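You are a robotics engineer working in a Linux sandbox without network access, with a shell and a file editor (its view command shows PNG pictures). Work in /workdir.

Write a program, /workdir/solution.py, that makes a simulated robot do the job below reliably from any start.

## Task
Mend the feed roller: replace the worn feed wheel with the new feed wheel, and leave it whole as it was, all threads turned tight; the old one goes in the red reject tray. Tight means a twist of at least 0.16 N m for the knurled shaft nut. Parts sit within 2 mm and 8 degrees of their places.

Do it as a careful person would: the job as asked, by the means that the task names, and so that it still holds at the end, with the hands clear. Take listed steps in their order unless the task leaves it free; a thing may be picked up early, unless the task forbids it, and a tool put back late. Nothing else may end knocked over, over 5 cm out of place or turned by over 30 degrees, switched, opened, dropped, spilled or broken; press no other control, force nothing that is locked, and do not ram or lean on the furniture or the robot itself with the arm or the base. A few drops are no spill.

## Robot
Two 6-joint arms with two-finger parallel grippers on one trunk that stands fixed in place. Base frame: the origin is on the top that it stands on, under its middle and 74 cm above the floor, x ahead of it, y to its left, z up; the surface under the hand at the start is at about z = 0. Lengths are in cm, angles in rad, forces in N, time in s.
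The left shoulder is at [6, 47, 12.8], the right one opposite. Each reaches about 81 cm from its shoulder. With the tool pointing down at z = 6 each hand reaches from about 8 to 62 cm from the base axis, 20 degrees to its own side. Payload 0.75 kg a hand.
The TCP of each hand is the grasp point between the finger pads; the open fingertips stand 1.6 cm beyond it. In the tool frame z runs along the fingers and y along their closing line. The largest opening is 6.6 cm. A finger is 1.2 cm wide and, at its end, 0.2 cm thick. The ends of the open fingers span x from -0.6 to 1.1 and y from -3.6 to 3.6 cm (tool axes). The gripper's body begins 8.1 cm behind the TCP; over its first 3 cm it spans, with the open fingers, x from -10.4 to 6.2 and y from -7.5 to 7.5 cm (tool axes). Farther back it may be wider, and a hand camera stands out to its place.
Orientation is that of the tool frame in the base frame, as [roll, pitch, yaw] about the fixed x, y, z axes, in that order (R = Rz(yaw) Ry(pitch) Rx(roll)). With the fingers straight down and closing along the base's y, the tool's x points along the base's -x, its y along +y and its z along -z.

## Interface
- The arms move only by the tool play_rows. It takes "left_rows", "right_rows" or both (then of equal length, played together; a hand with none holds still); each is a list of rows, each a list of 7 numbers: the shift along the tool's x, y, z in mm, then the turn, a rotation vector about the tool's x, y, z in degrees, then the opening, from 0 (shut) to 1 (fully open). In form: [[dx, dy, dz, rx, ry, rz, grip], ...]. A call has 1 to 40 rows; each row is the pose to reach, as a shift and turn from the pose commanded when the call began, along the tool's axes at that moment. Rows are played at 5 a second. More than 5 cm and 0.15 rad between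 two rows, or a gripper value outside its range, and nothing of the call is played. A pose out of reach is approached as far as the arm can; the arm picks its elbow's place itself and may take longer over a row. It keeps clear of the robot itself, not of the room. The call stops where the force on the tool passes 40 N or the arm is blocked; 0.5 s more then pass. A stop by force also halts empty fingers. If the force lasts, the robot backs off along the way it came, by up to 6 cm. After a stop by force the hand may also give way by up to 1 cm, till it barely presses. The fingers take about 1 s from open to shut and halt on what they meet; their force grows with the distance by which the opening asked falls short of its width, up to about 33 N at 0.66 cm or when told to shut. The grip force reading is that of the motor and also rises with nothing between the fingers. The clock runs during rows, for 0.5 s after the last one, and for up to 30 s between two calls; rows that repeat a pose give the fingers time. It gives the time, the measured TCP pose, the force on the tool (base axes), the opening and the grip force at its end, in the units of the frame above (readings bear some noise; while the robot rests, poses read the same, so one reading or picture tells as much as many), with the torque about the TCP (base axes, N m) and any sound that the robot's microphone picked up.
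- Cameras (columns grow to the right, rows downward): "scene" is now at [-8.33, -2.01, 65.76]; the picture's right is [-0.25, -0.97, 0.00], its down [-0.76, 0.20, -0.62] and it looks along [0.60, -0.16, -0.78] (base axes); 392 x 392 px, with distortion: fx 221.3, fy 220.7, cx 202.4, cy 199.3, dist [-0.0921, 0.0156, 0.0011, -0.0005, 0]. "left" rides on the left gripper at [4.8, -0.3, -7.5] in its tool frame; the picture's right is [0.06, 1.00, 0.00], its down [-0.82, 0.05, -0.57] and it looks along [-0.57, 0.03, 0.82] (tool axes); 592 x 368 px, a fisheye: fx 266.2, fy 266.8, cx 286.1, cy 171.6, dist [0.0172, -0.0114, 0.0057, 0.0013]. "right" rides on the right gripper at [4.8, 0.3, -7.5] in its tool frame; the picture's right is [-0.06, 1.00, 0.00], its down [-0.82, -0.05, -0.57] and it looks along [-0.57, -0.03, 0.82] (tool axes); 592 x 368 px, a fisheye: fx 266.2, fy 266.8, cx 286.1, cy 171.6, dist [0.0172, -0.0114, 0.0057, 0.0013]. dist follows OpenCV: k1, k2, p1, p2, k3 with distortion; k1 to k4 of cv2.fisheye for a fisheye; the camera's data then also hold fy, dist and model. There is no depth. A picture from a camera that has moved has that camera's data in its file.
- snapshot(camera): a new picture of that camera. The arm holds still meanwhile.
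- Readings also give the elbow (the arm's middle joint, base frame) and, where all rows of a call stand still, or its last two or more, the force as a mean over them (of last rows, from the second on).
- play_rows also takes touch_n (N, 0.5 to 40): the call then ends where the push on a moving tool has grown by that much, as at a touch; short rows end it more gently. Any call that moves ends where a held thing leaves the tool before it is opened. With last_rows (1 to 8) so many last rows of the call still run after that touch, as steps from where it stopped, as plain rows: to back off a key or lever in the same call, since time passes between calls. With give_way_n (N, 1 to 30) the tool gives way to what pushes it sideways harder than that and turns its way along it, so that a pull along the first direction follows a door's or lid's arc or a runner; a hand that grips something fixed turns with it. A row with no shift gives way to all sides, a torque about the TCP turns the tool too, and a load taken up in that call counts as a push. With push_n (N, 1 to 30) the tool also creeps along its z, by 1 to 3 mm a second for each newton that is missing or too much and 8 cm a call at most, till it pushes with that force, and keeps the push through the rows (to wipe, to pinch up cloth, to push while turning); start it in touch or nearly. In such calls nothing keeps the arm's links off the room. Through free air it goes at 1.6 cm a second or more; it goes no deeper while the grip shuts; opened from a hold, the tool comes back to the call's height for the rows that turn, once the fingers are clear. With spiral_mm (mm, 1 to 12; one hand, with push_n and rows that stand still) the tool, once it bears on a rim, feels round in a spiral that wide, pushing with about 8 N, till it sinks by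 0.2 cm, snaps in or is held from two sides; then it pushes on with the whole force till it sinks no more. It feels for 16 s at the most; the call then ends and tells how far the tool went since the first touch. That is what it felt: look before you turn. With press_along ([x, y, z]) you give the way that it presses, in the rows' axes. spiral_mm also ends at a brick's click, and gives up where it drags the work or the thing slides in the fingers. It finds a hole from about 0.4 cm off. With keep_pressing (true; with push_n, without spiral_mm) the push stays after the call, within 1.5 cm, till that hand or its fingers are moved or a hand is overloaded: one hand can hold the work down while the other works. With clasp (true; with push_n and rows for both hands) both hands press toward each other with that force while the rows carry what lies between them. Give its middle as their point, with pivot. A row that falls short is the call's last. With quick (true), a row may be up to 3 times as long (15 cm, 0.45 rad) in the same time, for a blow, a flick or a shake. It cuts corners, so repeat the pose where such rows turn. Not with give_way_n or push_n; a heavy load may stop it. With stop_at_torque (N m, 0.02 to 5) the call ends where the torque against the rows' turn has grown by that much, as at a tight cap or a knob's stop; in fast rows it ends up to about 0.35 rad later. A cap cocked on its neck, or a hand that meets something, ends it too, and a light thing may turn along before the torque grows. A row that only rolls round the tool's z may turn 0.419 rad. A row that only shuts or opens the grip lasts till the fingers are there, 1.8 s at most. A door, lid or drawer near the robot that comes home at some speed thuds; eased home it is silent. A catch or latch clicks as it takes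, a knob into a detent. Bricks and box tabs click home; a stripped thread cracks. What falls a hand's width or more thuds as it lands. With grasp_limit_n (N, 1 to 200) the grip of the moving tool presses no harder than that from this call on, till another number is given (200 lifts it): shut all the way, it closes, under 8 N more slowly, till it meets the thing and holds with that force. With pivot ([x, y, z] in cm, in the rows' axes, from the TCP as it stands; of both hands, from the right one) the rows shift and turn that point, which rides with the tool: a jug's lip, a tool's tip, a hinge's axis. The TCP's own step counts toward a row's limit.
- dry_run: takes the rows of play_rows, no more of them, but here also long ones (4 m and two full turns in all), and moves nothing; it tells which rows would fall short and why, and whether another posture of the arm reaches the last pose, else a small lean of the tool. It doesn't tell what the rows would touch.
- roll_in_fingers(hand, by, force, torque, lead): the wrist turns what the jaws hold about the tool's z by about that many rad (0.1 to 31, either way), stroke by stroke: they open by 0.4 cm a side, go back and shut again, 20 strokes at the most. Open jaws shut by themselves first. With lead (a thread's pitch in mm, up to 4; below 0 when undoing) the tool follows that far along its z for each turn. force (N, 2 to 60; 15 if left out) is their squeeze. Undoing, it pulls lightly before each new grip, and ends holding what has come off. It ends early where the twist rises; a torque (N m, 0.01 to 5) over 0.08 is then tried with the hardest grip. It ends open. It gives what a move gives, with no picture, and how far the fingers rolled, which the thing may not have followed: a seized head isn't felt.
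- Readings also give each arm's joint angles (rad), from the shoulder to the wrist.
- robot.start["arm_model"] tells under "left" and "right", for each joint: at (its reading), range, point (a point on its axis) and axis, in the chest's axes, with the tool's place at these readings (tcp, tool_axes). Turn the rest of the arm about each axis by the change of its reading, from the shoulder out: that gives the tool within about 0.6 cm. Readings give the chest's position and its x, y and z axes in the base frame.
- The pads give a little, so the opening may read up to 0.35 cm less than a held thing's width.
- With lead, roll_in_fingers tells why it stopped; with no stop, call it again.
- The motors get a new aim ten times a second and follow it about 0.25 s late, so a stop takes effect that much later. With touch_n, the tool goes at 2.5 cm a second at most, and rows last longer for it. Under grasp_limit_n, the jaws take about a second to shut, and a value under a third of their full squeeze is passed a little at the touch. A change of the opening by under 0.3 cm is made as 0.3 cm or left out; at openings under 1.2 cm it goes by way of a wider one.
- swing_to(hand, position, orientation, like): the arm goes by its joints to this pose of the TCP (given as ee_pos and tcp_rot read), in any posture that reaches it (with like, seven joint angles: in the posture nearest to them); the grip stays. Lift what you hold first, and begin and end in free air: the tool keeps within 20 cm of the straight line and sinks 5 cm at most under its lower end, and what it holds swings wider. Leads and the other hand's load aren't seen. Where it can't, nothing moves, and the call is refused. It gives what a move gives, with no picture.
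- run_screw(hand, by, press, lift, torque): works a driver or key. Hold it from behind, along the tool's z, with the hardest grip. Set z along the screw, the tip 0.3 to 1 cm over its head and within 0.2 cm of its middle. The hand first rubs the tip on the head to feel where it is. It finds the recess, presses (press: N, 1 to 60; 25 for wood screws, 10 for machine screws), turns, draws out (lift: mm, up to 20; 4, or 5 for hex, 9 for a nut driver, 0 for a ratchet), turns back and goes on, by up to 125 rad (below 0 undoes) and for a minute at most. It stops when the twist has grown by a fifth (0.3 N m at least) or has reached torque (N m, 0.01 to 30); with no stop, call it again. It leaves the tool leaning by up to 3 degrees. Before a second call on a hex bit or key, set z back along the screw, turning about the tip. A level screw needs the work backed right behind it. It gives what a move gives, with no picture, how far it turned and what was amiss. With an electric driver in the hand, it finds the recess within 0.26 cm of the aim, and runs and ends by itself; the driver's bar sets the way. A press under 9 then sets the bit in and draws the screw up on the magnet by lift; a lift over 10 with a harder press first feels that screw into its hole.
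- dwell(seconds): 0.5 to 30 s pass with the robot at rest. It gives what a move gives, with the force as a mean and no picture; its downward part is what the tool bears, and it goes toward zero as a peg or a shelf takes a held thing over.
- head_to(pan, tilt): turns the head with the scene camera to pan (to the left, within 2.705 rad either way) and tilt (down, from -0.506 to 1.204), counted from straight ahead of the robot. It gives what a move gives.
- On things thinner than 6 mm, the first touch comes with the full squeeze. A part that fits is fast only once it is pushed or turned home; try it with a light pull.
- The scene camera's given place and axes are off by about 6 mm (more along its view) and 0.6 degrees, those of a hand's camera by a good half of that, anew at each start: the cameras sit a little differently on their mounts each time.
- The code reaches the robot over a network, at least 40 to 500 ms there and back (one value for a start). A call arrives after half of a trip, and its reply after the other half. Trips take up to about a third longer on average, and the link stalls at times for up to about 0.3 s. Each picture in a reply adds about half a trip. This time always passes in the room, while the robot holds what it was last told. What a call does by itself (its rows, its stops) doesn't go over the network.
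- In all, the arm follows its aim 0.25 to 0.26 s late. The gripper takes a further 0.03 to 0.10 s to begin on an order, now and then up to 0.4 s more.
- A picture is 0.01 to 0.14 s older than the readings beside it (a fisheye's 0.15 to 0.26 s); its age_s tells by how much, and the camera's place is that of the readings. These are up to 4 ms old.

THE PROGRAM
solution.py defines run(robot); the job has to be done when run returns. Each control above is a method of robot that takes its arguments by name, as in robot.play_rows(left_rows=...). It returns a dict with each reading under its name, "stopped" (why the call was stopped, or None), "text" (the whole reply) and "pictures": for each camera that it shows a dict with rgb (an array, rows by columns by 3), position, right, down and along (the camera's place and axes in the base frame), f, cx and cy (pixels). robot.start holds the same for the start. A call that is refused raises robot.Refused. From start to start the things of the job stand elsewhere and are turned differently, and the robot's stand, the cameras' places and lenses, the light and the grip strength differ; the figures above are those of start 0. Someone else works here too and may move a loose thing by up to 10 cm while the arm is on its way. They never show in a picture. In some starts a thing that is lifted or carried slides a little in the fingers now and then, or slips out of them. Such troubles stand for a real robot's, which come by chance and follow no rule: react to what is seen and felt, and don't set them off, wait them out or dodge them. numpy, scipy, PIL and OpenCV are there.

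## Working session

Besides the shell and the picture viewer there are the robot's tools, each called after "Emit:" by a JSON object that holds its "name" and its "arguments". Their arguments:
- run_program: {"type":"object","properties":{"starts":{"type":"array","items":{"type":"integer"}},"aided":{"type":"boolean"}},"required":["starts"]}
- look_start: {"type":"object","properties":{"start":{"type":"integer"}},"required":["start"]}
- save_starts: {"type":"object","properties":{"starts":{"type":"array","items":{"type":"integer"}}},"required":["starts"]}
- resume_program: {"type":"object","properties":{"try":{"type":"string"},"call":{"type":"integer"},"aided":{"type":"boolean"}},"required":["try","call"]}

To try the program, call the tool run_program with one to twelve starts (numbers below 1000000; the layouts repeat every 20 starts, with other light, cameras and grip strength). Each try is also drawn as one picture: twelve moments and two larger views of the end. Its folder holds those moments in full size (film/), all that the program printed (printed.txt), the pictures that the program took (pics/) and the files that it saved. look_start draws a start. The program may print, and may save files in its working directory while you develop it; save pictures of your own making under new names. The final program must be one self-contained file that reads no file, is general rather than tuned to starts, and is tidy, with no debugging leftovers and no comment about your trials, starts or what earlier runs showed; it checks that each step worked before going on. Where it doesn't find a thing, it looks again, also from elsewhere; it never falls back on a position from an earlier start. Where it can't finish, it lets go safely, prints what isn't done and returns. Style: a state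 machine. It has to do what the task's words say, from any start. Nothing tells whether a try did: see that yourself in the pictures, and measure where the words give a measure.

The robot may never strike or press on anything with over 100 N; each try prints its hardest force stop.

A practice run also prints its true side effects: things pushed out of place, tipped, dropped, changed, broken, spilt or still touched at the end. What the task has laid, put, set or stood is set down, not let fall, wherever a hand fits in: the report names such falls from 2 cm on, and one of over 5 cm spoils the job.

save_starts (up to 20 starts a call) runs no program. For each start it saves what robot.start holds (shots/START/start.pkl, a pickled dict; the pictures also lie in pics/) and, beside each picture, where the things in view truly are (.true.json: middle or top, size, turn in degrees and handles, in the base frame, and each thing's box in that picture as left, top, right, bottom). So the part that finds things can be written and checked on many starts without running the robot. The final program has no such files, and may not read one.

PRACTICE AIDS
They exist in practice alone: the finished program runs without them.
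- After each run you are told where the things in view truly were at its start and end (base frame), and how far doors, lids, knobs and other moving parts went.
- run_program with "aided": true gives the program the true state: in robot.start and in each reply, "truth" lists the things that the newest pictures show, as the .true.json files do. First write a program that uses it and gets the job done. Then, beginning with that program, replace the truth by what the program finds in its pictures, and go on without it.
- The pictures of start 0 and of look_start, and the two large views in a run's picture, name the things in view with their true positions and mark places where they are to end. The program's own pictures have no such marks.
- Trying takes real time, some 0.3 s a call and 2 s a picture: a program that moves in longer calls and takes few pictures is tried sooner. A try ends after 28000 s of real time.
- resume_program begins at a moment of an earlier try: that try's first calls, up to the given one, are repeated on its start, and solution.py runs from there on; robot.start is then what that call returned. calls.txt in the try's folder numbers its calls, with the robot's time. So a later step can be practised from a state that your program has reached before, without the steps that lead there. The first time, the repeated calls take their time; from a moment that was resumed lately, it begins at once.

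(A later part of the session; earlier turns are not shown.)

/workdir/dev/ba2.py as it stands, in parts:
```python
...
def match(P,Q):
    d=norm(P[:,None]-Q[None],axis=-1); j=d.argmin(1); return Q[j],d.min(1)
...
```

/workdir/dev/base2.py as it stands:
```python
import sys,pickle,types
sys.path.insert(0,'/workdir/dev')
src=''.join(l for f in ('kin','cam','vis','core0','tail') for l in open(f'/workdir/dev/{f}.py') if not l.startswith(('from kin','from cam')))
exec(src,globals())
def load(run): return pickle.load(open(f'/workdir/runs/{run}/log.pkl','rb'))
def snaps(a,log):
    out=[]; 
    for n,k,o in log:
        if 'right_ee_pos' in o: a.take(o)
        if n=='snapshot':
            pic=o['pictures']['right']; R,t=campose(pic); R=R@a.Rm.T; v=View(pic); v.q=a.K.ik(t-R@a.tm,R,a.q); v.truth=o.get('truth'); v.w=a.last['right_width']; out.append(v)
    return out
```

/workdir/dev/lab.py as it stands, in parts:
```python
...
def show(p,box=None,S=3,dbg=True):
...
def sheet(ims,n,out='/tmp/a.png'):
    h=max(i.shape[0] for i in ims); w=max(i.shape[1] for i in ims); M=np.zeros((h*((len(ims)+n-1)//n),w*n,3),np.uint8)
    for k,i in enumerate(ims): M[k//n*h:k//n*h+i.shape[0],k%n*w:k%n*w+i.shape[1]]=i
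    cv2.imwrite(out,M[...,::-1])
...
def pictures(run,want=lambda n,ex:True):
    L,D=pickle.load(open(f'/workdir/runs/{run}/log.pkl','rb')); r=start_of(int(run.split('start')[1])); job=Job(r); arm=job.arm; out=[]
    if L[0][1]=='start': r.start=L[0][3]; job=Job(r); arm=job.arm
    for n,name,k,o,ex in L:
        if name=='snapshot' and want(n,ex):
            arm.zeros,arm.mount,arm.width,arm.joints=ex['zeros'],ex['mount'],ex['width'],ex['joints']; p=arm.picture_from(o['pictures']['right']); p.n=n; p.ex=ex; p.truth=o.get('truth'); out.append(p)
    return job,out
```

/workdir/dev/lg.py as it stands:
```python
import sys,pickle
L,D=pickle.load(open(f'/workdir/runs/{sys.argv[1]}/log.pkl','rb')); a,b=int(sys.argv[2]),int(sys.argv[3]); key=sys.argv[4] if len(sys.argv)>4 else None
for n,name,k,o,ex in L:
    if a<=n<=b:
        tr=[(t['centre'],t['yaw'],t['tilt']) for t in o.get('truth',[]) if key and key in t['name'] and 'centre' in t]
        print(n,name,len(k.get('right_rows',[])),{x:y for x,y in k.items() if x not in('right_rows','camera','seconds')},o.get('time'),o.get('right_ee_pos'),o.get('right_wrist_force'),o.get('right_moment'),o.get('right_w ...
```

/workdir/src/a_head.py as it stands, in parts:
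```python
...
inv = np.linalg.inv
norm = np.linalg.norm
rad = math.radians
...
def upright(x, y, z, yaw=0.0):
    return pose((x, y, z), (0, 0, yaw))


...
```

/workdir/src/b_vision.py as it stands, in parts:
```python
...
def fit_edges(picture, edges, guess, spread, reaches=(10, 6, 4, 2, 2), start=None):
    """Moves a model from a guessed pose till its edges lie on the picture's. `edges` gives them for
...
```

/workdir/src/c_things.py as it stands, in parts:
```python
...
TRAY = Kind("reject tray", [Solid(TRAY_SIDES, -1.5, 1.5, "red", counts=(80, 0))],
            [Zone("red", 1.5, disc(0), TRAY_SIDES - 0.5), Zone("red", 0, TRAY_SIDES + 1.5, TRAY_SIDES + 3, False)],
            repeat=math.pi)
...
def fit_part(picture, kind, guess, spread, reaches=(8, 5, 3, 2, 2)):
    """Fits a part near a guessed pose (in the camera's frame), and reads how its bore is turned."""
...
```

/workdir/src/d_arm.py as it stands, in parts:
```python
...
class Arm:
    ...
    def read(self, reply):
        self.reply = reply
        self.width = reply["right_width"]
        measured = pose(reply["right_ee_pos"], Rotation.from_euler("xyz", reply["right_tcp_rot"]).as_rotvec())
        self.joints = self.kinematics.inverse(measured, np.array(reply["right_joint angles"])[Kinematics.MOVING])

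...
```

```bash
cd /workdir; ls runs | tail -13; python3 dev/lg.py 021_start23 344 354 'shaft nut' | cut -c1-330; echo; python3 dev/lg.py 021_start28 341 350 'shaft nut'| cut -c1-330; grep -l -i -E "crack|thud" runs/021_*/calls.txt runs/021_*/printed.txt; tail -5 runs/021_start23/calls.txt; ls runs/021_start23 | head -30
```

```text
020_start0
021_start21
021_start22
021_start23
021_start24
021_start25
021_start26
021_start27
021_start28
021_start29
021_start30
021_start31
021_start33
344 play_rows 1 {} 759.9 [39.56, -13.78, 19.69] [3.8, 4.9, 1.5] [-0.11, 0.04, 0.0] 4.62 0.1   [([39.6, -14.5, 18.3], -173.0, 0)]
345 play_rows 2 {} 761.7 [39.57, -13.82, 19.69] [4.3, 5.6, 0.2] [-0.03, 0.07, 0.01] 2.9 32.7   [([39.6, -14.5, 18.3], -172.0, 0)]
346 play_rows 25 {'stop_at_torque': 0.12} 765.5 [39.57, -13.83, 19.68] [-1.7, -1.9, 0.6] [0.1, 0.06, -0.19] 2.9 32.7 stopped in row 13 (right hand): the torque grew by the amount asked; the commanded pose is now the measured one  [([39.6, -14.5, 18.3], 67.0, 0)]
347 play_rows 2 {} 766.9 [39.57, -13.83, 19.68] [2.1, 1.2, 2.9] [-0.06, 0.21, 0.24] 2.9 32.8   [([39.6, -14.5, 18.3], 66.0, 0)]
348 play_rows 2 {} 768.2 [39.58, -13.83, 19.67] [1.6, 1.0, 3.5] [-0.08, 0.16, 0.26] 2.9 32.9   [([39.6, -14.5, 18.3], 62.0, 0)]
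349 play_rows 2 {} 769.5 [39.58, -13.83, 19.67] [1.4, 0.6, 1.2] [-0.05, 0.14, 0.28] 2.9 32.9   [([39.6, -14.5, 18.3], 59.0, 0)]
350 play_rows 2 {} 770.9 [39.58, -13.83, 19.67] [2.6, 0.5, 1.6] [-0.06, 0.09, 0.25] 2.9 33.2   [([39.6, -14.5, 18.3], 58.0, 0)]
351 play_rows 2 {} 772.2 [39.58, -13.83, 19.67] [1.2, 0.2, 2.0] [-0.06, 0.05, 0.15] 2.89 32.2   [([39.6, -14.5, 18.3], 58.0, 0)]
352 play_rows 2 {} 773.6 [39.57, -13.83, 19.66] [0.1, 1.5, 0.7] [-0.06, 0.04, 0.15] 2.83 32.8   [([39.6, -14.5, 18.3], 58.0, 0)]
353 play_rows 2 {} 775.1 [39.58, -13.82, 19.65] [1.9, 1.6, 0.7] [-0.13, 0.04, -0.02] 4.63 0.1   [([39.6, -14.5, 18.3], 58.0, 0)]
354 play_rows 4 {} 776.9 [39.61, -13.75, 23.53] [-4.3, -4.0, -2.8] [0.1, -0.09, 0.0] 4.63 0.1   [([39.6, -14.5, 18.3], 58.0, 0)]

341 play_rows 2 {} 639.9 [39.7, -14.54, 19.63] [4.3, 6.2, 0.3] [-0.22, 0.07, 0.02] 2.83 32.7   [([39.6, -14.5, 18.3], -158.0, 0)]
342 play_rows 25 {'stop_at_torque': 0.12} 643.0 [39.66, -14.56, 19.6] [-0.8, 0.0, -0.5] [0.15, 0.12, -0.23] 2.83 32.8 stopped in row 13 (right hand): the torque grew by the amount asked; the commanded pose is now the measured one  [([39.6, -14.5, 18.3], 76.0, 0)]
343 play_rows 2 {} 644.0 [39.66, -14.56, 19.6] [2.6, 1.1, 3.1] [0.06, 0.29, 0.24] 2.83 33.1   [([39.6, -14.5, 18.3], 75.0, 0)]
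344 play_rows 2 {} 645.1 [39.66, -14.56, 19.6] [2.0, 1.6, 1.5] [0.08, 0.22, 0.29] 2.83 33.0   [([39.6, -14.5, 18.3], 72.0, 0)]
345 play_rows 2 {} 646.1 [39.66, -14.56, 19.6] [1.4, 0.9, 1.4] [0.04, 0.2, 0.29] 2.83 32.8   [([39.6, -14.5, 18.3], 69.0, 0)]
346 play_rows 2 {} 647.1 [39.66, -14.56, 19.59] [1.1, 1.1, 2.5] [-0.15, 0.08, 0.3] 2.83 32.4   [([39.6, -14.5, 18.3], 66.0, 0)]
347 play_rows 2 {} 648.1 [39.66, -14.56, 19.59] [1.6, 1.9, 3.6] [-0.12, 0.03, 0.3] 2.83 33.2   [([39.6, -14.5, 18.3], 62.0, 0)]
348 play_rows 2 {} 649.1 [39.66, -14.56, 19.59] [1.8, 0.6, 2.8] [-0.09, 0.04, 0.5] 2.83 33.2   [([39.6, -14.5, 18.3], 62.0, 0)]
349 play_rows 2 {} 650.3 [39.65, -14.52, 19.58] [1.0, 2.5, 0.7] [-0.08, 0.05, 0.06] 4.63 0.0   [([39.6, -14.5, 18.3], 62.0, 0)]
350 play_rows 4 {} 651.8 [39.7, -14.58, 23.43] [-4.5, -4.1, -2.3] [0.07, -0.05, 0.01] 4.63 0.1   [([39.6, -14.5, 18.3], 62.0, 0)]
350 770.9 s play_rows
351 772.2 s play_rows
352 773.6 s play_rows
353 775.1 s play_rows
354 776.9 s play_rows
bench.png
calls.txt
ck_0.pkl
ck_106.pkl
ck_113.pkl
ck_124.pkl
ck_133.pkl
ck_14.pkl
ck_143.pkl
ck_150.pkl
ck_160.pkl
ck_168.pkl
ck_180.pkl
ck_189.pkl
ck_200.pkl
ck_209.pkl
ck_221.pkl
ck_232.pkl
ck_243.pkl
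ck_252.pkl
ck_264.pkl
ck_277.pkl
ck_287.pkl
ck_297.pkl
ck_38.pkl
ck_79.pkl
ck_89.pkl
ck_96.pkl
film
film.png
```

```bash
cd /workdir; cat > dev/events.py <<'E'
import sys,pickle,numpy as np
# prints moves of things that the hand did not make, and stops
for run in sys.argv[1:]:
    L,D=pickle.load(open(f'/workdir/runs/{run}/log.pkl','rb')); print('##',run)
    last=None
    for n,name,k,o,ex in L:
        if o.get('stopped') and 'torque grew' not in o['stopped']: print(' ',n,ex.get('state'),ex.get('part'),'STOP',o['stopped'][:150])
        for x in o:
            if 'sound' in x or 'heard' in x: print(' ',n,ex.get('state'),x,o[x])
E
python3 dev/events.py $(ls runs | grep 021_); grep -h -E "^==" runs/021_start25/printed.txt | tail -30 | cut -c1-60 | head -40
```

```text
## 021_start21
  258 PUT_ON bearing STOP stopped in row 6 (right hand): the held thing left the tool; the commanded pose is now the measured one
## 021_start22
  103 PARK sprocket STOP stopped in row 5 (right hand): the force on the tool changed by as much as was asked; the commanded pose now lies on the row's line, as far along as t
  124 PARK bearing STOP stopped in row 5 (right hand): the force on the tool changed by as much as was asked; the commanded pose now lies on the row's line, as far along as t
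  301 SCREW_ON nut STOP stopped in row 4 (right hand): the held thing left the tool; the commanded pose is now the measured one
## 021_start23
## 021_start24
## 021_start25
  102 PARK sprocket STOP stopped in row 5 (right hand): the force on the tool changed by as much as was asked; the commanded pose now lies on the row's line, as far along as t
## 021_start26
## 021_start27
  77 PARK nut STOP stopped in row 36 (right hand): the held thing left the tool; the commanded pose is now the measured one
  77 PARK heard thud
## 021_start28
  241 FETCH bearing STOP stopped in row 3 (right hand): the held thing left the tool; the commanded pose is now the measured one
## 021_start29
## 021_start30
  103 PARK sprocket STOP stopped in row 5 (right hand): the force on the tool changed by as much as was asked; the commanded pose now lies on the row's line, as far along as t
## 021_start31
## 021_start33
== 0 FIND_ROLLER  t=0.0 real=2
== 15 CALIBRATE  t=28.1 real=165
== 38 SURVEY  t=95.9 real=223
== 38 CHOOSE  t=95.9 real=228
== 38 UNSCREW nut t=95.9 real=228
== 76 PARK nut t=194.1 real=292
== 88 CHOOSE nut t=218.9 real=313
== 88 TAKE_OFF sprocket t=218.9 real=313
== 96 PARK sprocket t=233.4 real=324
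== 106 CHOOSE sprocket t=251.8 real=339
== 106 TAKE_OFF bearing t=251.8 real=339
== 114 PARK bearing t=269.1 real=350
== 123 CHOOSE bearing t=286.5 real=366
== 123 TAKE_OFF feed wheel t=286.5 real=366
== 130 PARK feed wheel t=302.8 real=377
== 140 CHOOSE feed wheel t=322.8 real=397
== 140 TAKE_OFF spacer t=322.8 real=397
== 146 PARK spacer t=339.3 real=410
== 156 CHOOSE spacer t=358.8 real=429
== 156 TAKE_OFF worn feed wheel t=358.8 real=429
== 163 DISCARD worn feed wheel t=378.7 real=442
== 175 CHOOSE worn feed wheel t=400.8 real=461
== 175 FETCH feed wheel t=400.8 real=461
== 186 PUT_ON feed wheel t=420.0 real=473
== 198 CHOOSE feed wheel t=448.6 real=496
== 198 FETCH spacer t=448.6 real=496
```

```bash
cd /workdir; python3 dev/lg.py 021_start21 254 264 'bearing' | cut -c1-230; echo; python3 dev/lg.py 021_start22 296 307 'shaft nut'| cut -c1-230; echo;  python3 dev/lg.py 021_start27 75 82 'shaft nut'| cut -c1-260; echo;  python3 dev/lg.py 021_start28 238 246 'bearing'| cut -c1-260
```

```text
254 play_rows 2 {} 537.6 [42.63, -28.61, 2.05] [0.0, -0.1, -0.5] [-0.01, -0.03, 0.04] 3.39 32.2   [([42.8, -28.9, 0.6], -98.0, 0)]
255 play_rows 3 {} 539.0 [42.56, -28.66, 4.82] [0.6, 0.0, -3.1] [0.04, -0.07, -0.02] 3.39 33.6   [([42.7, -29.0, 3.3], -98.0, 0)]
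256 dwell 0 {} 540.4 [42.61, -28.64, 4.91] [-0.3, -0.9, -3.0] [0.08, -0.04, -0.02] 3.39 32.7   [([42.7, -29.0, 3.4], -98.0, 0)]
257 snapshot 0 {} None None None None None None  {'taken': ''} [([42.8, -29.0, 3.5], -98.0, 0)]
258 play_rows 15 {} 543.1 [42.51, -28.57, 16.47] [-0.7, 0.0, -2.0] [0.03, -0.09, -0.01] 0.0 21.0 stopped in row 6 (right hand): the held thing left the tool; the commanded pose is now the measured one  [([43.1, -26.5, 0.6], -101.0
259 play_rows 2 {} 545.6 [42.51, -28.57, 16.51] [-1.0, -0.1, -1.5] [0.01, -0.08, -0.03] 6.6 0.2   [([43.1, -26.5, 0.6], -101.0, 0)]
260 play_rows 3 {} 547.0 [42.45, -28.63, 23.49] [-2.6, -0.8, -1.5] [0.03, -0.07, -0.03] 6.6 0.1   [([43.1, -26.5, 0.6], -101.0, 0)]
261 swing_to 0 {'hand': 'right', 'position': [42.52225506521884, -28.543788475074116, 24.479896509052637], 'like': [0.4514960125064902, 0.13140433474161842, 0.0, 1.3518433678707387, 0.03379031196508073, 1.5991242555715344, 0.50820
262 play_rows 10 {} 551.0 [42.63, -28.49, 14.22] [1.0, 0.6, 1.0] [-0.03, 0.1, 0.01] 6.6 0.0   [([43.1, -26.5, 0.6], -101.0, 0)]
263 dwell 0 {} 552.3 [42.58, -28.52, 14.08] [1.4, 0.2, 1.5] [-0.06, 0.12, 0.02] 6.6 0.1   [([43.1, -26.5, 0.6], -101.0, 0)]
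264 dwell 0 {} 553.6 [42.57, -28.53, 14.04] [0.1, -0.6, 0.9] [-0.05, 0.09, 0.02] 6.6 0.1   [([43.1, -26.5, 0.6], -101.0, 0)]

296 play_rows 8 {} 524.4 [25.39, -11.51, 1.81] [0.4, 0.8, 2.5] [-0.11, 0.05, 0.0] 4.6 0.1   [([25.4, -11.5, 0.7], 45.0, 0)]
297 play_rows 2 {} 525.8 [25.44, -11.5, 1.73] [0.4, 2.1, 10.3] [-0.2, 0.18, -0.03] 2.9 32.7   [([25.5, -11.4, 0.7], 45.0, 0)]
298 play_rows 3 {} 527.0 [25.52, -11.51, 4.57] [0.3, -0.4, -3.5] [0.07, -0.04, 0.02] 2.9 33.4   [([25.6, -11.5, 3.6], 44.0, 0)]
299 dwell 0 {} 528.0 [25.58, -11.49, 4.67] [0.5, 0.1, -3.8] [-0.02, -0.01, -0.01] 2.9 33.0   [([25.6, -11.4, 3.6], 44.0, 0)]
300 snapshot 0 {} None None None None None None  {'taken': ''} [([25.6, -11.4, 3.6], 44.0, 0)]
301 play_rows 18 {} 529.8 [25.2, -11.33, 12.75] [0.0, -0.8, -2.4] [0.06, -0.09, 0.02] 0.0 23.8 stopped in row 4 (right hand): the held thing left the tool; the commanded pose is now the measured one  [([25.0, -11.6, 0.7], 43.0, 0)
302 play_rows 2 {} 531.5 [25.19, -11.33, 12.78] [0.1, -0.7, -0.1] [-0.02, 0.03, 0.01] 6.6 0.0   [([25.0, -11.6, 0.7], 43.0, 0)]
303 play_rows 5 {} 533.1 [25.37, -11.42, 23.24] [-2.0, -2.9, -2.3] [0.1, -0.03, 0.03] 6.6 0.0   [([25.0, -11.6, 0.7], 43.0, 0)]
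304 swing_to 0 {'hand': 'right', 'position': [25.302946532180165, -11.181344444749271, 23.920742339635595], 'like': [1.074057095597099, 0.15444985125599334, 0.0, 1.3372989510337836, 0.003971382592004755, 1.6362157602702962, -1.356
305 play_rows 17 {} 538.0 [25.03, -11.41, 14.06] [1.0, 0.3, 1.6] [-0.09, 0.06, 0.03] 6.6 0.1   [([25.0, -11.6, 0.7], 43.0, 0)]
306 dwell 0 {} 539.0 [25.06, -11.42, 13.92] [0.0, 0.6, 1.9] [-0.1, 0.09, 0.01] 6.6 0.0   [([25.0, -11.6, 0.7], 43.0, 0)]
307 snapshot 0 {} None None None None None None  {'taken': ''} [([25.0, -11.6, 0.7], 43.0, 0)]

75 play_rows 3 {} 176.8 [39.75, -14.69, 21.24] [-3.6, -2.9, -4.0] [0.07, -0.08, 0.03] 2.81 32.6   [([39.4, -14.4, 20.0], 110.0, 0)]
76 play_rows 3 {} 178.0 [39.85, -14.78, 22.55] [-5.5, -5.4, -5.4] [0.04, -0.11, -0.03] 2.81 33.5   [([39.5, -14.5, 21.3], 110.0, 1)]
77 play_rows 37 {} 186.8 [38.61, -27.09, 12.0] [0.2, 0.1, 1.9] [-0.04, 0.1, 0.01] 0.0 23.6 stopped in row 36 (right hand): the held thing left the tool; the commanded pose is now the measured one {'heard': 'thud'} [([38.2, -26.5, 0.7], -90.0, 180)]
78 play_rows 2 {} 188.6 [38.64, -27.13, 11.98] [0.4, 0.2, 0.4] [0.07, 0.02, -0.01] 6.55 0.1   [([38.2, -26.5, 0.7], -90.0, 180)]
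79 play_rows 5 {} 190.3 [38.59, -27.04, 23.35] [-0.9, -1.0, -2.6] [0.09, -0.09, -0.01] 6.55 0.0   [([38.2, -26.5, 0.7], -90.0, 180)]
80 swing_to 0 {'hand': 'right', 'position': [38.50466664163689, -27.064671895874906, 24.802699447057336], 'like': [0.5577007295202658, 0.06595751523360918, 0.0, 1.4229739354880306, -0.014060998709771923, 1.6373346744404338, 0.5376519104871159], 'orientation': 
81 play_rows 10 {} 193.8 [38.93, -27.32, 13.82] [0.6, 0.3, 2.3] [-0.06, 0.11, 0.01] 6.55 0.2   [([38.2, -26.5, 0.7], -90.0, 180)]
82 dwell 0 {} 195.0 [38.9, -27.35, 13.71] [1.0, 0.8, 3.1] [-0.06, 0.1, 0.01] 6.55 0.2   [([38.2, -26.5, 0.7], -90.0, 180)]

238 play_rows 2 {} 449.7 [31.54, -26.49, 2.02] [-2.0, -1.5, -1.4] [0.05, -0.07, -0.03] 5.08 0.0   [([31.5, -26.7, 0.6], -116.0, 0)]
239 play_rows 2 {} 450.8 [31.45, -26.58, 1.97] [2.5, 1.2, 0.3] [-0.07, 0.07, -0.01] 5.08 0.1   [([31.5, -26.7, 0.6], -116.0, 0)]
240 play_rows 2 {} 452.1 [31.45, -26.59, 1.96] [2.4, 1.1, 2.9] [-0.09, 0.02, 0.02] 3.13 33.2   [([31.5, -26.5, 0.6], -118.0, 0)]
241 play_rows 3 {} 453.7 [31.39, -26.68, 5.03] [1.4, 0.3, -3.5] [0.08, -0.07, -0.03] 0.0 9.2 stopped in row 3 (right hand): the held thing left the tool; the commanded pose is now the measured one  [([31.4, -26.4, 0.6], -117.0, 0)]
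242 play_rows 2 {} 455.5 [31.41, -26.67, 5.05] [-0.9, -0.7, -0.4] [0.03, 0.0, 0.0] 6.61 0.0   [([31.4, -26.4, 0.6], -117.0, 0)]
243 play_rows 8 {} 457.8 [31.3, -26.81, 23.62] [-0.4, 0.3, -1.3] [0.05, -0.04, -0.02] 6.61 0.0   [([31.4, -26.4, 0.6], -117.0, 0)]
244 swing_to 0 {'hand': 'right', 'position': [31.30228499694795, -26.809902404724944, 24.889118292538193], 'like': [0.6843889181408208, -0.13785606431708675, 0.0, 1.6577930805191345, -0.016736962763753187, 1.5910798280942868, 0.7418723681728263], 'orientation'
245 play_rows 13 {} 461.9 [31.43, -26.73, 13.99] [0.5, -0.5, 2.0] [-0.05, 0.08, 0.0] 6.61 0.3   [([31.4, -26.4, 0.6], -117.0, 0)]
246 dwell 0 {} 463.0 [31.46, -26.74, 13.9] [-0.4, -0.4, 2.1] [-0.04, 0.08, -0.02] 6.61 0.0   [([31.4, -26.4, 0.6], -117.0, 0)]
```

```bash
cd /workdir; cat > dev/moves.py <<'E'
import sys,pickle,numpy as np
# things whose true place jumps while not held
for run in sys.argv[1:]:
    L,D=pickle.load(open(f'/workdir/runs/{run}/log.pkl','rb')); print('##',run); seen={}
    for n,name,k,o,ex in L:
        T=[t for t in o.get('truth',[]) if 'centre' in t]
        for t in T:
            nm=t['name']; c=np.array(t['centre'])
            if c[2]>3.5 and 'leaflet' not in nm: continue
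            old=seen.setdefault(nm,[])
            if not any(np.linalg.norm(c-p)<0.5 for p in old):
                if n>40: print(' ',n,ex.get('state'),ex.get('part'),nm,c,t['yaw'],t['tilt'],'tcp',o.get('right_ee_pos'),o.get('right_width'))
                old.append(c)
E
python3 dev/moves.py 021_start25 021_start27 021_start31 | grep -v -E "PARK|DISCARD" | cut -c1-200; python3 dev/lg.py 021_start25 198 204 'spacer' | cut -c1-250;  python3 dev/lg.py 021_start31 256 267 'bearing' | cut -c1-250
```

```text
## 021_start25
198 play_rows 11 {} 448.6 [39.44, -14.34, 23.34] [-4.1, -3.4, -2.2] [0.1, -0.04, 0.03] 6.61 0.1   [([39.6, -14.5, 7.6], -90.0, 0), ([42.1, -30.6, 0.8], -10.0, 0)]
199 play_rows 20 {} 454.2 [42.04, -30.78, 7.96] [0.6, 1.3, 1.7] [-0.03, 0.1, 0.04] 4.6 0.1   [([39.6, -14.5, 7.6], -90.0, 0), ([42.1, -30.6, 0.8], -10.0, 0)]
200 dwell 0 {} 455.5 [42.0, -30.81, 7.85] [0.4, 0.1, 1.1] [-0.06, 0.1, -0.03] 4.6 0.1   [([39.6, -14.5, 7.6], -90.0, 0), ([42.1, -30.6, 0.8], -10.0, 0)]
201 dwell 0 {} 456.8 [41.99, -30.82, 7.82] [1.0, 0.3, 1.1] [0.01, 0.06, -0.02] 4.6 0.1   [([39.6, -14.5, 7.6], -90.0, 0), ([42.1, -30.6, 0.8], -10.0, 0)]
202 snapshot 0 {} None None None None None None  {'taken': ''} [([39.6, -14.5, 7.6], -90.0, 0), ([42.1, -30.6, 0.8], -10.0, 0)]
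203 play_rows 8 {} 460.0 [42.08, -30.6, 2.06] [0.4, 0.8, 1.0] [-0.04, 0.09, 0.01] 4.6 0.0   [([39.6, -14.5, 7.6], -90.0, 0), ([40.6, -40.3, 0.8], -16.0, 0)]
204 play_rows 2 {} 461.8 [41.93, -30.57, 1.92] [0.1, -0.1, 1.1] [-0.03, 0.08, 0.05] 0.0 22.8   [([39.6, -14.5, 7.6], -90.0, 0), ([40.6, -40.3, 0.8], -16.0, 0)]
256 play_rows 8 {} 595.4 [39.64, -14.34, 23.34] [-4.8, -4.5, -3.1] [0.1, -0.03, 0.01] 6.57 0.1   [([36.4, -26.7, 0.6], -120.0, 0)]
257 play_rows 18 {} 600.4 [36.51, -26.65, 7.95] [0.4, 0.7, 1.9] [-0.05, 0.11, -0.03] 5.07 0.0   [([36.4, -26.7, 0.6], -120.0, 0)]
258 dwell 0 {} 601.9 [36.5, -26.69, 7.8] [1.1, 0.3, 1.9] [-0.03, 0.12, -0.03] 5.07 0.0   [([36.4, -26.7, 0.6], -120.0, 0)]
259 dwell 0 {} 603.5 [36.48, -26.7, 7.76] [0.3, -0.2, 1.7] [-0.02, 0.1, 0.03] 5.07 0.1   [([36.4, -26.7, 0.6], -120.0, 0)]
260 snapshot 0 {} None None None None None None  {'taken': ''} [([36.4, -26.7, 0.6], -120.0, 0)]
261 play_rows 8 {} 606.9 [36.35, -26.31, 1.94] [-0.1, 0.0, 1.6] [-0.04, 0.13, -0.01] 5.07 0.0   [([44.1, -27.6, 0.6], -119.0, 0)]
262 play_rows 2 {} 608.4 [36.5, -26.47, 1.96] [4.0, 2.7, -1.5] [-0.07, 0.11, 0.01] 5.07 0.0   [([44.1, -27.6, 0.6], -119.0, 0)]
263 play_rows 2 {} 609.9 [36.41, -26.45, 1.96] [-0.1, -0.6, -1.1] [0.1, -0.1, -0.05] 5.07 0.0   [([44.1, -27.6, 0.6], -119.0, 0)]
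264 play_rows 2 {} 611.3 [36.41, -26.45, 1.97] [-0.4, 0.2, 0.2] [0.09, -0.05, -0.04] 5.07 0.0   [([44.1, -27.6, 0.6], -119.0, 0)]
265 play_rows 2 {} 612.7 [36.41, -26.44, 1.98] [0.2, 0.2, -0.4] [0.08, -0.06, -0.03] 5.07 0.0   [([44.1, -27.6, 0.6], -119.0, 0)]
266 play_rows 2 {} 614.1 [36.4, -26.44, 1.99] [1.4, 0.0, -1.6] [0.07, -0.04, 0.01] 5.07 0.0   [([44.1, -27.6, 0.6], -119.0, 0)]
267 play_rows 2 {} 616.0 [36.35, -26.49, 2.01] [-0.8, -1.6, -1.1] [0.1, -0.1, -0.01] 0.0 25.0   [([44.1, -27.6, 0.6], -119.0, 0)]Traceback (most recent call last):
  File "/workdir/dev/moves.py", line 12, in <module>
    if n>40: print(' ',n,ex.get('state'),ex.get('part'),nm,c,t['yaw'],t['tilt'],'tcp',o.get('right_ee_pos'),o.get('right_width'))
                                                             ~^^^^^^^
KeyError: 'yaw'
```

```bash
cd /workdir; sed -i "s/t\['yaw'\],t\['tilt'\]/t.get('yaw'),t.get('tilt')/; s/if c\[2\]>3.5 and 'leaflet' not in nm: continue/if c[2]>3.0 or 'housing' in nm or 'rail' in nm or 'grommet' in nm: continue/" dev/moves.py; python3 dev/moves.py $(ls runs | grep 021_) | grep -v -E "PARK|DISCARD" | cut -c1-170; grep -E "^(23[0-9]|24[0-9]|25[0-9]) " runs/021_start28/printed.txt | cut -c1-200
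```

```text
## 021_start21
  258 PUT_ON bearing ball bearing [ 43.1 -26.5   0.6] -101.0 0 tcp [42.51, -28.57, 16.47] 0.0
## 021_start22
## 021_start23
## 021_start24
  189 FETCH feed wheel feed wheel [ 48.7 -20.    2.9] -43.0 3 tcp [48.69, -19.72, 5.03] 4.84
## 021_start25
  203 FETCH spacer wheel spacer [ 40.6 -40.3   0.8] -16.0 0 tcp [42.08, -30.6, 2.06] 4.6
## 021_start26
## 021_start27
  221 FETCH feed wheel feed wheel [ 13.2 -22.9   1.2] -58.0 0 tcp [20.98, -17.93, 7.93] 6.55
## 021_start28
## 021_start29
## 021_start30
## 021_start31
  261 FETCH bearing ball bearing [ 44.1 -27.6   0.6] -119.0 0 tcp [36.35, -26.31, 1.94] 5.07
## 021_start33
231 plan bearing (np.float64(1.803650459150638), np.float64(-0.10081225148872619), np.float64(0.0)) 
234 lying bearing 1.00 84 [ -8.13 -12.14   0.6 ] yaw -26.4 tilt [-0.   -0.01]  err [-0.03  0.06  0.  ] yawerr 0.0 ttilt 0
247 lying bearing 0.92 77 [ -8.16 -11.91   0.56] yaw -0.2 tilt [-0.01 -0.02]  err [ 0.04 -0.01 -0.04] yawerr 0.0 ttilt 0
247 lying bearing 0.21 18 [4.5  5.26 0.56] yaw -0.2 tilt [0.01 0.02]  err [12.7  17.16 -0.04] yawerr 0.0 ttilt 0
247 lying bearing 0.15 10 [10.96 11.96  0.6 ] yaw -0.2 tilt [-0.01  0.01]  err [19.16 23.86 -0.  ] yawerr 0.0 ttilt 0
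247 lying bearing 0.08 7 [-1.81  2.2   0.55] yaw -0.2 tilt [-0. -0.]  err [ 6.39 14.1  -0.05] yawerr 0.0 ttilt 0
247 plan bearing (np.float64(1.7382006122008506), np.float64(-0.35682530063102824), np.float64(0.0)) 
251 lying bearing 1.00 84 [ -8.18 -11.89   0.58] yaw -0.2 tilt [-0.01 -0.03]  err [ 0.02  0.01 -0.02] yawerr 0.0 ttilt 0
256 hold bearing 0.74 56 [ -7.88 -11.85   3.77] yaw -0.2 tilt [ 0.28 -0.01] H [-0.28  0.08  1.17] err [ 0.02 -0.05 -0.03] yawerr 0.0 ttilt 0
```

```bash
cd /workdir; for r in 21 22 23 24 25 26 27 28 29 30 31 33; do echo "# $r"; grep -E "survey|plan tray|lying reject|lying worn.* (0\.[6-9]|1\.)" -h runs/021_start$r/printed.txt | cut -c1-150 | tail -5;  done; python3 dev/lg.py 021_start27 160 178 'worn' | cut -c1-200
```

```text
# 21
35 lying reject tray 0.28 11 [14.03 13.66  1.56] yaw -2.5 tilt [-0.02 -0.01]  err [ 3.03 -0.34  0.06] yawerr 0.0 ttilt 0
35 survey [ 28.45 -18.19   1.15] [50.03 -1.4   1.45] 
163 plan tray (np.float64(0.21205512912249502), array([[-0.86, -0.44,  0.25, 49.74],
167 lying reject tray 0.51 24 [11.06 14.18  1.33] yaw 0.4 tilt [-0.06  0.17]  err [ 0.06  0.18 -0.17] yawerr 0.0 ttilt 0
175 lying worn feed wheel 1.00 28 [10.96 13.82  1.61] yaw 0.7 tilt [-0.02  0.03]  err [-0.04  0.22  0.01] yawerr 0.0 ttilt 0
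# 22
38 lying reject tray 0.45 17 [11.37 15.81  1.2 ] yaw 90.1 tilt [-0.    0.05]  err [ 0.37  1.81 -0.3 ] yawerr 0.0 ttilt 0
38 survey [ 33.17 -31.37   1.14] [46.5  -5.31  1.36] 
171 plan tray (np.float64(1.2825604897606804), array([[-0.97,  0.25,  0.  , 46.42],
176 lying reject tray 0.50 21 [11.86 13.98  1.29] yaw 0.1 tilt [-0.03 -0.  ]  err [ 0.86 -0.02 -0.21] yawerr 0.0 ttilt 0
184 lying worn feed wheel 1.00 40 [11.72 14.33  1.58] yaw 0.1 tilt [0.01 0.03]  err [-0.08  0.03 -0.02] yawerr 0.0 ttilt 0
# 23
38 lying reject tray 0.93 28 [10.75 13.69  1.56] yaw 0.5 tilt [ 0.01 -0.1 ]  err [-0.25 -0.31  0.06] yawerr 0.0 ttilt 0
38 survey [ 47.88 -20.2    1.2 ] [47.7   1.79  1.28] 
168 plan tray (np.float64(-1.980131700797732), array([[-0.62, -0.76,  0.18, 47.46],
171 lying reject tray 0.17 8 [ 9.56 15.51  1.29] yaw 89.7 tilt [0.01 0.01]  err [-1.44  1.51 -0.21] yawerr 0.0 ttilt 0
180 lying worn feed wheel 1.00 29 [ 9.43 15.81  1.58] yaw -0.5 tilt [-0.02  0.02]  err [-0.07  0.01 -0.02] yawerr 0.0 ttilt 0
# 24
36 lying reject tray 0.74 17 [10.75 11.46  1.55] yaw 179.8 tilt [-0.01 -0.02]  err [-0.25 -2.54  0.05] yawerr 0.0 ttilt 0
36 survey [ 48.23 -19.82   1.19] [49.91 -0.25  1.55] 
169 plan tray (np.float64(0.12864318344442305), array([[-0.88, -0.12,  0.47, 49.35],
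173 lying reject tray 0.65 30 [11.07 14.02  1.33] yaw 179.8 tilt [0.03 0.05]  err [ 0.07  0.02 -0.17] yawerr 0.0 ttilt 0
181 lying worn feed wheel 1.00 28 [11.33 14.3   1.59] yaw -0.1 tilt [-0.01  0.03]  err [-0.07 -0.   -0.01] yawerr 0.0 ttilt 0
# 25
38 survey [ 28.25 -10.86   1.17] [50.81  0.35  1.58] 
163 plan tray (np.float64(-0.7539310885968814), array([[-0.63, -0.74,  0.25, 50.53],
167 lying reject tray 0.29 13 [10.85 15.2   1.58] yaw 179.9 tilt [ 0. -0.]  err [-0.15  1.2   0.08] yawerr 0.0 ttilt 0
175 lying worn feed wheel 1.00 28 [10.91 17.13  1.59] yaw 0.6 tilt [-0.02  0.04]  err [-0.09  0.03 -0.01] yawerr 0.0 ttilt 0
175 lying worn feed wheel 0.27 7 [ 1.28 24.48  1.61] yaw 0.6 tilt [-0.  0.]  err [-9.72  7.38  0.01] yawerr 0.0 ttilt 0
# 26
161 lying reject tray 0.62 34 [  2.73 -15.28   1.31] yaw 103.8 tilt [-0.02  0.02]  err [ 0.13  0.12 -0.19] yawerr 0.0 ttilt 0
169 lying worn feed wheel 1.00 40 [  2.43 -15.33   1.62] yaw 0.1 tilt [0.   0.01]  err [0.03 0.07 0.02] yawerr 0.0 ttilt 0
169 lying worn feed wheel 0.00 0 [-1.24 37.69  1.6 ] yaw 0.1 tilt [-0. -0.]  err [-3.64 53.09 -0.  ] yawerr 0.0 ttilt 0
169 lying worn feed wheel 0.00 0 [-0.22 21.94  1.6 ] yaw 0.1 tilt [-0. -0.]  err [-2.62 37.34 -0.  ] yawerr 0.0 ttilt 0
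169 lying worn feed wheel 0.00 0 [-0.48 24.94  1.6 ] yaw 0.1 tilt [-0. -0.]  err [-2.88 40.34 -0.  ] yawerr 0.0 ttilt 0
# 27
35 lying reject tray 0.07 4 [12.31 16.64  1.45] yaw -105.2 tilt [-0. -0.]  err [ 1.31  2.64 -0.05] yawerr 0.0 ttilt 0
35 lying reject tray 0.70 16 [10.74 19.07  1.59] yaw 1.6 tilt [-0.01 -0.02]  err [-0.26  5.07  0.09] yawerr 0.0 ttilt 0
35 survey [25.61 -8.63  1.15] [49.3   1.34  1.45] 
161 plan tray (np.float64(-1.8361317007977318), array([[-0.63, -0.76,  0.18, 47.55],
168 lying reject tray 0.22 7 [ 9.48 15.18  1.43] yaw 88.1 tilt [0.01 0.02]  err [-1.52  1.18 -0.07] yawerr 0.0 ttilt 0
# 28
37 lying reject tray 0.07 4 [  2.4  -13.57   1.51] yaw -5.7 tilt [-0.   -0.01]  err [-2.9   0.23  0.01] yawerr 0.0 ttilt 0
37 survey [42.97 -3.1   1.19] [ 45.02 -27.74   1.48] 
156 plan tray (np.float64(1.063120979521361), array([[ -0.98,  -0.11,   0.14,  44.75],
160 lying reject tray 0.47 21 [  5.4  -13.82   1.31] yaw 26.5 tilt [ 0.07 -0.05]  err [ 0.1  -0.02 -0.19] yawerr 0.0 ttilt 0
167 lying worn feed wheel 1.00 36 [  5.47 -13.45   1.6 ] yaw -0.2 tilt [-0.02  0.02]  err [0.07 0.05 0.  ] yawerr 0.0 ttilt 0
# 29
38 lying reject tray 0.30 11 [13.61 15.28  1.53] yaw 90.1 tilt [ 0.02 -0.  ]  err [2.61 1.28 0.03] yawerr 0.0 ttilt 0
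38 survey [ 16.62 -36.49   1.17] [45.39 -6.49  1.49] 
164 plan tray (np.float64(0.6502419590427219), array([[-0.96, -0.1 ,  0.27, 45.  ],
168 lying reject tray 0.64 32 [11.11 13.97  1.27] yaw -0.1 tilt [0.   0.06]  err [ 0.11 -0.03 -0.23] yawerr 0.0 ttilt 0
176 lying worn feed wheel 1.00 31 [11.25 13.73  1.62] yaw 0.7 tilt [-0.02  0.03]  err [0.05 0.03 0.02] yawerr 0.0 ttilt 0
# 30
37 lying reject tray 0.08 4 [12.74 13.35  1.47] yaw -24.2 tilt [-0.   -0.01]  err [ 1.74 -0.65 -0.03] yawerr 0.0 ttilt 0
37 survey [ 37.33 -24.4    1.16] [49.29  0.43  1.31] 
169 plan tray (np.float64(-1.6501317007977319), array([[-0.65, -0.74,  0.19, 49.1 ],
173 lying reject tray 0.15 7 [ 9.55 15.6   1.33] yaw 90.3 tilt [-0. -0.]  err [-1.45  1.6  -0.17] yawerr 0.0 ttilt 0
180 lying worn feed wheel 1.00 28 [ 9.66 15.55  1.59] yaw 0.3 tilt [-0.01  0.02]  err [-0.04  0.15 -0.01] yawerr 0.0 ttilt 0
# 31
38 lying reject tray 0.11 7 [12.46 16.37  1.4 ] yaw 44.2 tilt [0.01 0.02]  err [ 1.46  2.37 -0.1 ] yawerr 0.0 ttilt 0
38 survey [ 44.89 -23.27   1.2 ] [49.99 -0.26  1.42] 
177 plan tray (np.float64(0.13064318344442305), array([[-0.88, -0.12,  0.47, 49.37],
180 lying reject tray 0.70 32 [11.09 14.02  1.33] yaw -0.2 tilt [-0.05  0.12]  err [ 0.09  0.02 -0.17] yawerr 0.0 ttilt 0
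189 lying worn feed wheel 1.00 28 [11.66 14.2   1.59] yaw -0.3 tilt [-0.01  0.03]  err [-0.04  0.   -0.01] yawerr 0.0 ttilt 0
# 33
36 lying reject tray 0.06 4 [14.25 14.09  1.51] yaw 52.2 tilt [-0.    0.01]  err [3.25 0.09 0.01] yawerr 0.0 ttilt 0
36 survey [ 49.83 -13.99   1.21] [49.56 -0.13  1.45] 
158 plan tray (np.float64(0.1964563535241961), array([[-0.79, -0.46,  0.42, 49.11],
161 lying reject tray 0.68 32 [11.08 14.12  1.33] yaw 0.2 tilt [0.07 0.13]  err [ 0.08  0.12 -0.17] yawerr 0.0 ttilt 0
169 lying worn feed wheel 1.00 28 [11.44 14.66  1.63] yaw -0.3 tilt [-0.02  0.02]  err [0.04 0.06 0.03] yawerr 0.0 ttilt 0
160 snapshot 0 {} None None None None None None  {'taken': ''} [([39.6, -14.5, 9.6], -90.0, 0)]
161 play_rows 23 {} 338.8 [39.72, -14.8, 21.59] [-4.7, -4.7, -3.7] [0.08, -0.13, -0.05] 4.88 33.4   [([39.5, -14.5, 20.3], -90.0, 0)]
162 play_rows 14 {} 344.1 [45.84, -1.12, 12.03] [-5.7, -6.2, -1.4] [-0.12, 0.07, 0.0] 4.88 33.2   [([45.9, -0.6, 10.9], -45.0, 16)]
163 dwell 0 {} 345.2 [45.9, -1.02, 12.04] [-4.6, -7.2, -2.4] [-0.07, 0.03, -0.02] 4.88 33.3   [([45.9, -0.5, 10.9], -45.0, 16)]
164 dwell 0 {} 346.4 [45.91, -1.0, 12.05] [-5.5, -6.2, -3.0] [-0.05, 0.04, 0.02] 4.88 33.0   [([46.0, -0.5, 11.0], -45.0, 16)]
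165 dwell 0 {} 347.5 [45.92, -0.98, 12.06] [-4.6, -6.1, -2.1] [-0.06, 0.04, -0.02] 4.88 33.1   [([46.0, -0.5, 11.0], -45.0, 16)]
166 dwell 0 {} 348.6 [45.93, -0.96, 12.07] [-4.8, -4.9, -0.9] [-0.04, 0.03, -0.03] 4.88 32.5   [([46.0, -0.4, 11.0], -45.0, 16)]
167 dwell 0 {} 349.7 [45.94, -0.95, 12.07] [-3.3, -4.1, -1.8] [-0.04, 0.05, -0.01] 4.88 33.5   [([46.0, -0.4, 11.0], -44.0, 16)]
168 snapshot 0 {} None None None None None None  {'taken': ''} [([46.0, -0.4, 11.0], -44.0, 16)]
169 play_rows 3 {} 351.3 [47.51, 0.28, 7.04] [-7.3, -6.1, -1.5] [-0.11, 0.06, -0.01] 4.88 32.7   [([47.5, 0.8, 5.9], -45.0, 16)]
170 play_rows 3 {} 352.6 [47.68, 0.72, 5.58] [4.5, 4.3, 10.0] [-0.15, 0.24, 0.01] 4.88 32.6   [([47.7, 1.3, 4.5], -45.0, 8)]
171 play_rows 5 {'touch_n': 20.0} 354.2 [47.92, 0.87, 5.12] [2.1, 0.0, 17.9] [0.0, 0.47, 0.15] 4.88 33.0   [([48.0, 1.4, 4.1], -48.0, 5)]
172 play_rows 2 {} 355.4 [47.87, 0.75, 4.5] [-0.1, -2.0, 13.0] [0.21, 0.37, 0.07] 5.66 0.1   [([48.0, 1.2, 2.9], -64.0, 38)]
173 play_rows 7 {} 357.5 [46.08, -0.76, 12.53] [7.0, 8.4, 3.0] [0.02, -0.11, -0.01] 5.66 0.0   [([47.9, 1.3, 2.9], -66.0, 39)]
174 dwell 0 {} 358.6 [46.06, -0.8, 12.51] [6.6, 7.8, 1.4] [0.04, -0.12, -0.02] 5.66 0.2   [([47.9, 1.3, 2.9], -66.0, 39)]
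175 snapshot 0 {} None None None None None None  {'taken': ''} [([47.9, 1.3, 2.9], -66.0, 39)]
176 play_rows 20 {} 364.3 [25.73, -9.01, 8.2] [0.0, 1.1, 2.3] [-0.1, 0.09, 0.01] 6.55 0.2   [([47.9, 1.3, 2.9], -66.0, 39)]
177 dwell 0 {} 365.4 [25.7, -9.03, 8.11] [0.8, 1.1, 1.8] [-0.09, 0.07, 0.03] 6.55 0.1   [([47.9, 1.3, 2.9], -66.0, 39)]
178 dwell 0 {} 366.6 [25.69, -9.05, 8.07] [0.3, 0.8, 1.8] [-0.05, 0.05, 0.02] 6.55 0.0   [([47.9, 1.3, 2.9], -66.0, 39)]
```

```bash
cd /workdir; python3 - <<'E'
import glob,re,collections,numpy as np
D=collections.defaultdict(list)
for f in sorted(glob.glob('runs/021_*/printed.txt')):
    st=None;first=False
    for l in open(f):
        if l.startswith('=='): st=l.split()[2]; first=True
        m=re.match(r'(\d+) hold (.*?) (\d\.\d+) (\d+) .*tilt \[(.*?)\] H \[(.*?)\] err \[(.*?)\] yawerr (\S+) ttilt (\S+)',l)
        if m:
            D[(m[2],st,first)].append([float(m[3]),int(m[4]),*map(float,m[6].split()),*map(float,m[7].split()),float(m[8]),float(m[9])]); first=False
np.set_printoptions(precision=2,suppress=True,linewidth=220)
for k in sorted(D):
    a=np.array(D[k]); print(k,len(a),'sup',a[:,0].min(),a[:,0].mean().round(2),'n',a[:,1].min(),'Hx',a[:,2].min(),a[:,2].mean().round(2),a[:,2].max(),'Hz',a[:,4].min(),a[:,4].max(),'err',abs(a[:,5:8]).max(0),'yaw',a[:,8].min(),a[:,8].max(),'tilt',a[:,9].max())
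E
grep -h "felt" -c runs/021_*/printed.txt | tr '\n' ' '; grep -h " seat " runs/021_*/printed.txt | awk '{print}' | sed -E 's/.*part \[(.*)\] yaw.*F \[(.*)\] Mz.*/\1 | \2/' | awk '{z=$3; s[int(z+0.4)]=s[int(z+0.4)]" "z} END{for(k in s) print k, s[k]}'
```

```text
('bearing', 'FETCH', True) 9 sup 0.5 0.7 n 39.0 Hx -0.28 -0.04 0.13 Hz 1.16 1.49 err [0.1  0.11 0.18] yaw 0.0 0.0 tilt 1.0
('bearing', 'PARK', True) 12 sup 0.51 0.7 n 39.0 Hx -0.06 0.01 0.09 Hz 1.1 1.41 err [0.15 0.16 0.17] yaw 0.0 0.0 tilt 1.0
('bearing', 'PUT_ON', False) 8 sup 0.51 0.6 n 37.0 Hx -0.33 -0.06 0.07 Hz 1.16 1.35 err [0.04 0.09 0.12] yaw 0.0 0.0 tilt 1.0
('bearing', 'PUT_ON', True) 8 sup 0.64 0.69 n 47.0 Hx -0.28 -0.06 0.07 Hz 1.14 1.37 err [0.08 0.09 0.12] yaw 0.0 0.0 tilt 2.0
('bearing', 'TAKE_OFF', True) 12 sup 0.55 0.66 n 43.0 Hx -0.05 0.02 0.08 Hz 1.11 1.5 err [0.09 0.04 0.08] yaw 0.0 0.0 tilt 0.0
('feed wheel', 'FETCH', True) 20 sup 0.75 0.93 n 56.0 Hx -0.12 -0.0 0.2 Hz 0.87 1.27 err [0.11 0.1  0.13] yaw -1.0 0.9 tilt 0.0
('feed wheel', 'PARK', True) 12 sup 0.72 0.9 n 51.0 Hx -0.1 -0.03 0.05 Hz 0.92 1.31 err [0.11 0.14 0.16] yaw -0.8 1.3 tilt 1.0
('feed wheel', 'PUT_ON', False) 20 sup 0.39 0.48 n 28.0 Hx -0.13 0.02 0.21 Hz 0.9 1.54 err [0.09 0.07 0.09] yaw -13.6 13.5 tilt 1.0
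('feed wheel', 'PUT_ON', True) 20 sup 0.34 0.88 n 25.0 Hx -0.11 0.01 0.21 Hz 0.93 1.28 err [0.09 0.13 0.55] yaw -2.6 1.1 tilt 5.0
('feed wheel', 'TAKE_OFF', True) 12 sup 0.69 0.75 n 50.0 Hx -0.07 -0.01 0.08 Hz 0.91 1.31 err [0.06 0.04 0.08] yaw -6.0 1.1 tilt 0.0
('nut', 'FETCH', True) 9 sup 0.71 0.8 n 30.0 Hx -0.17 -0.04 0.16 Hz 1.07 1.3 err [0.16 0.15 0.12] yaw 0.0 0.0 tilt 1.0
('nut', 'PARK', True) 11 sup 0.7 0.84 n 30.0 Hx -0.23 -0.08 0.06 Hz 1.08 1.52 err [0.12 0.13 0.11] yaw 0.0 0.0 tilt 1.0
('nut', 'SCREW_ON', True) 8 sup 0.76 0.79 n 31.0 Hx -0.17 -0.02 0.18 Hz 1.15 1.52 err [0.04 0.08 0.1 ] yaw 0.0 0.0 tilt 5.0
('spacer', 'FETCH', True) 10 sup 0.97 0.99 n 57.0 Hx -0.11 -0.02 0.05 Hz 1.03 1.26 err [0.16 0.05 0.11] yaw 0.0 0.0 tilt 0.0
('spacer', 'PARK', True) 12 sup 0.91 0.98 n 53.0 Hx -0.21 -0.04 0.08 Hz 1.04 1.41 err [0.19 0.1  0.13] yaw 0.0 0.0 tilt 1.0
('spacer', 'PUT_ON', False) 10 sup 0.24 0.37 n 14.0 Hx -0.09 0.01 0.13 Hz 0.93 1.21 err [0.11 0.1  0.16] yaw 0.0 0.0 tilt 1.0
('spacer', 'PUT_ON', True) 10 sup 0.86 0.93 n 50.0 Hx -0.12 -0.03 0.05 Hz 1.05 1.27 err [0.1  0.07 0.08] yaw 0.0 0.0 tilt 1.0
('spacer', 'TAKE_OFF', True) 12 sup 0.22 0.42 n 13.0 Hx -0.19 -0.03 0.04 Hz 1.0 1.46 err [0.07 0.09 0.14] yaw 0.0 0.0 tilt 1.0
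('sprocket', 'FETCH', True) 8 sup 0.73 0.84 n 57.0 Hx -0.17 -0.03 0.1 Hz 1.38 1.58 err [0.18 0.1  0.14] yaw 1.8 2.7 tilt 0.0
('sprocket', 'PARK', True) 12 sup 0.8 0.89 n 65.0 Hx -0.1 0.0 0.13 Hz 1.36 1.63 err [0.14 0.11 0.17] yaw 1.7 2.6 tilt 2.0
('sprocket', 'PUT_ON', False) 8 sup 0.64 0.72 n 47.0 Hx -0.14 -0.03 0.14 Hz 1.37 1.58 err [0.19 0.06 0.07] yaw -75.0 2.9 tilt 1.0
('sprocket', 'PUT_ON', True) 8 sup 0.62 0.69 n 50.0 Hx -0.15 -0.04 0.09 Hz 1.38 1.56 err [0.18 0.08 0.12] yaw 1.8 3.1 tilt 2.0
('sprocket', 'TAKE_OFF', True) 12 sup 0.64 0.72 n 49.0 Hx -0.12 0.0 0.12 Hz 1.35 1.64 err [0.17 0.03 0.14] yaw -23.5 28.0 tilt 0.0
('worn feed wheel', 'TAKE_OFF', True) 12 sup 0.56 0.63 n 15.0 Hx -0.15 -0.02 0.08 Hz 1.2 1.39 err [0.1  0.06 0.09] yaw 0.0 0.0 tilt 0.0
4 1 1 4 0 2 0 2 0 1 0 2 9  9.57 9.57 9.59 9.57
10  9.61 10.02 9.71 9.71 9.77 9.62 9.6
11  11.55 11.55 11.55 11.55 11.56 11.56 11.56 11.58 11.53
12  11.6
13  13.58 13.58 13.57 13.58 13.55 13.55 13.53 13.54
14  13.6
15  15.36 15.35 15.34 15.34 15.39 15.42 15.3 15.36
17  16.83 16.82 16.85 16.79 16.85 16.74 16.85 16.8
```

```bash
cd /workdir; cat > /tmp/t.py <<'E'
exec(open('/workdir/dev/lab.py').read())
ims=[]
for run,n in (('021_start21',167),('021_start23',171),('021_start26',161),('021_start29',168)):
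    job,P=pictures(run,lambda k,ex:k==n); p=P[0]; t=[t for t in p.truth if 'reject tray' in t['name'] and 'centre' in t][0]
    L,D=pickle.load(open(f'/workdir/runs/{run}/log.pkl','rb'))
    base=[t for t in L[0][3]['truth'] if 'shaft nut' in t['name']]
    b=np.array([34.6,-19.5,0]) if run.endswith('29') else np.array([39.6,-14.5,0])
    G=p.ex['roller']@upright(*(np.array(t['centre'])-b),rad(t['yaw']+90))
    f=fit_part(p,TRAY,inv(p.camera)@G,(0.6,0.6,0.1,0.008,0.008),(10,7,4,3,2,2)); f=fit_edges(p,TRAY.edges,inv(p.camera)@G,(.3,.3,.1,.008,.008,.03),(4,3,2))
    print(t,f.support,f.count); ims.append(show(p,(100,0,500,368),2))
sheet(ims,2)
E
python3 /tmp/t.py
```

```text
{'name': 'reject tray', 'centre': [50.6, -0.5, 1.5], 'size': [13.0, 10.0, 3.0], 'yaw': -90.0, 'tilt': 0, 'foot_top_z': [0.0, 3.0]} 0.48936170212765956 23
{'name': 'reject tray', 'centre': [50.6, -0.5, 1.5], 'size': [13.0, 10.0, 3.0], 'yaw': -90.0, 'tilt': 0, 'foot_top_z': [0.0, 3.0]} 0.40425531914893614 19
{'name': 'reject tray', 'centre': [42.2, -29.9, 1.5], 'size': [13.0, 10.0, 3.0], 'yaw': -166.0, 'tilt': 0, 'foot_top_z': [0.0, 3.0]} 0.5818181818181818 32
{'name': 'reject tray', 'centre': [45.6, -5.5, 1.5], 'size': [13.0, 10.0, 3.0], 'yaw': -90.0, 'tilt': 0, 'foot_top_z': [0.0, 3.0]} 0.64 32
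```

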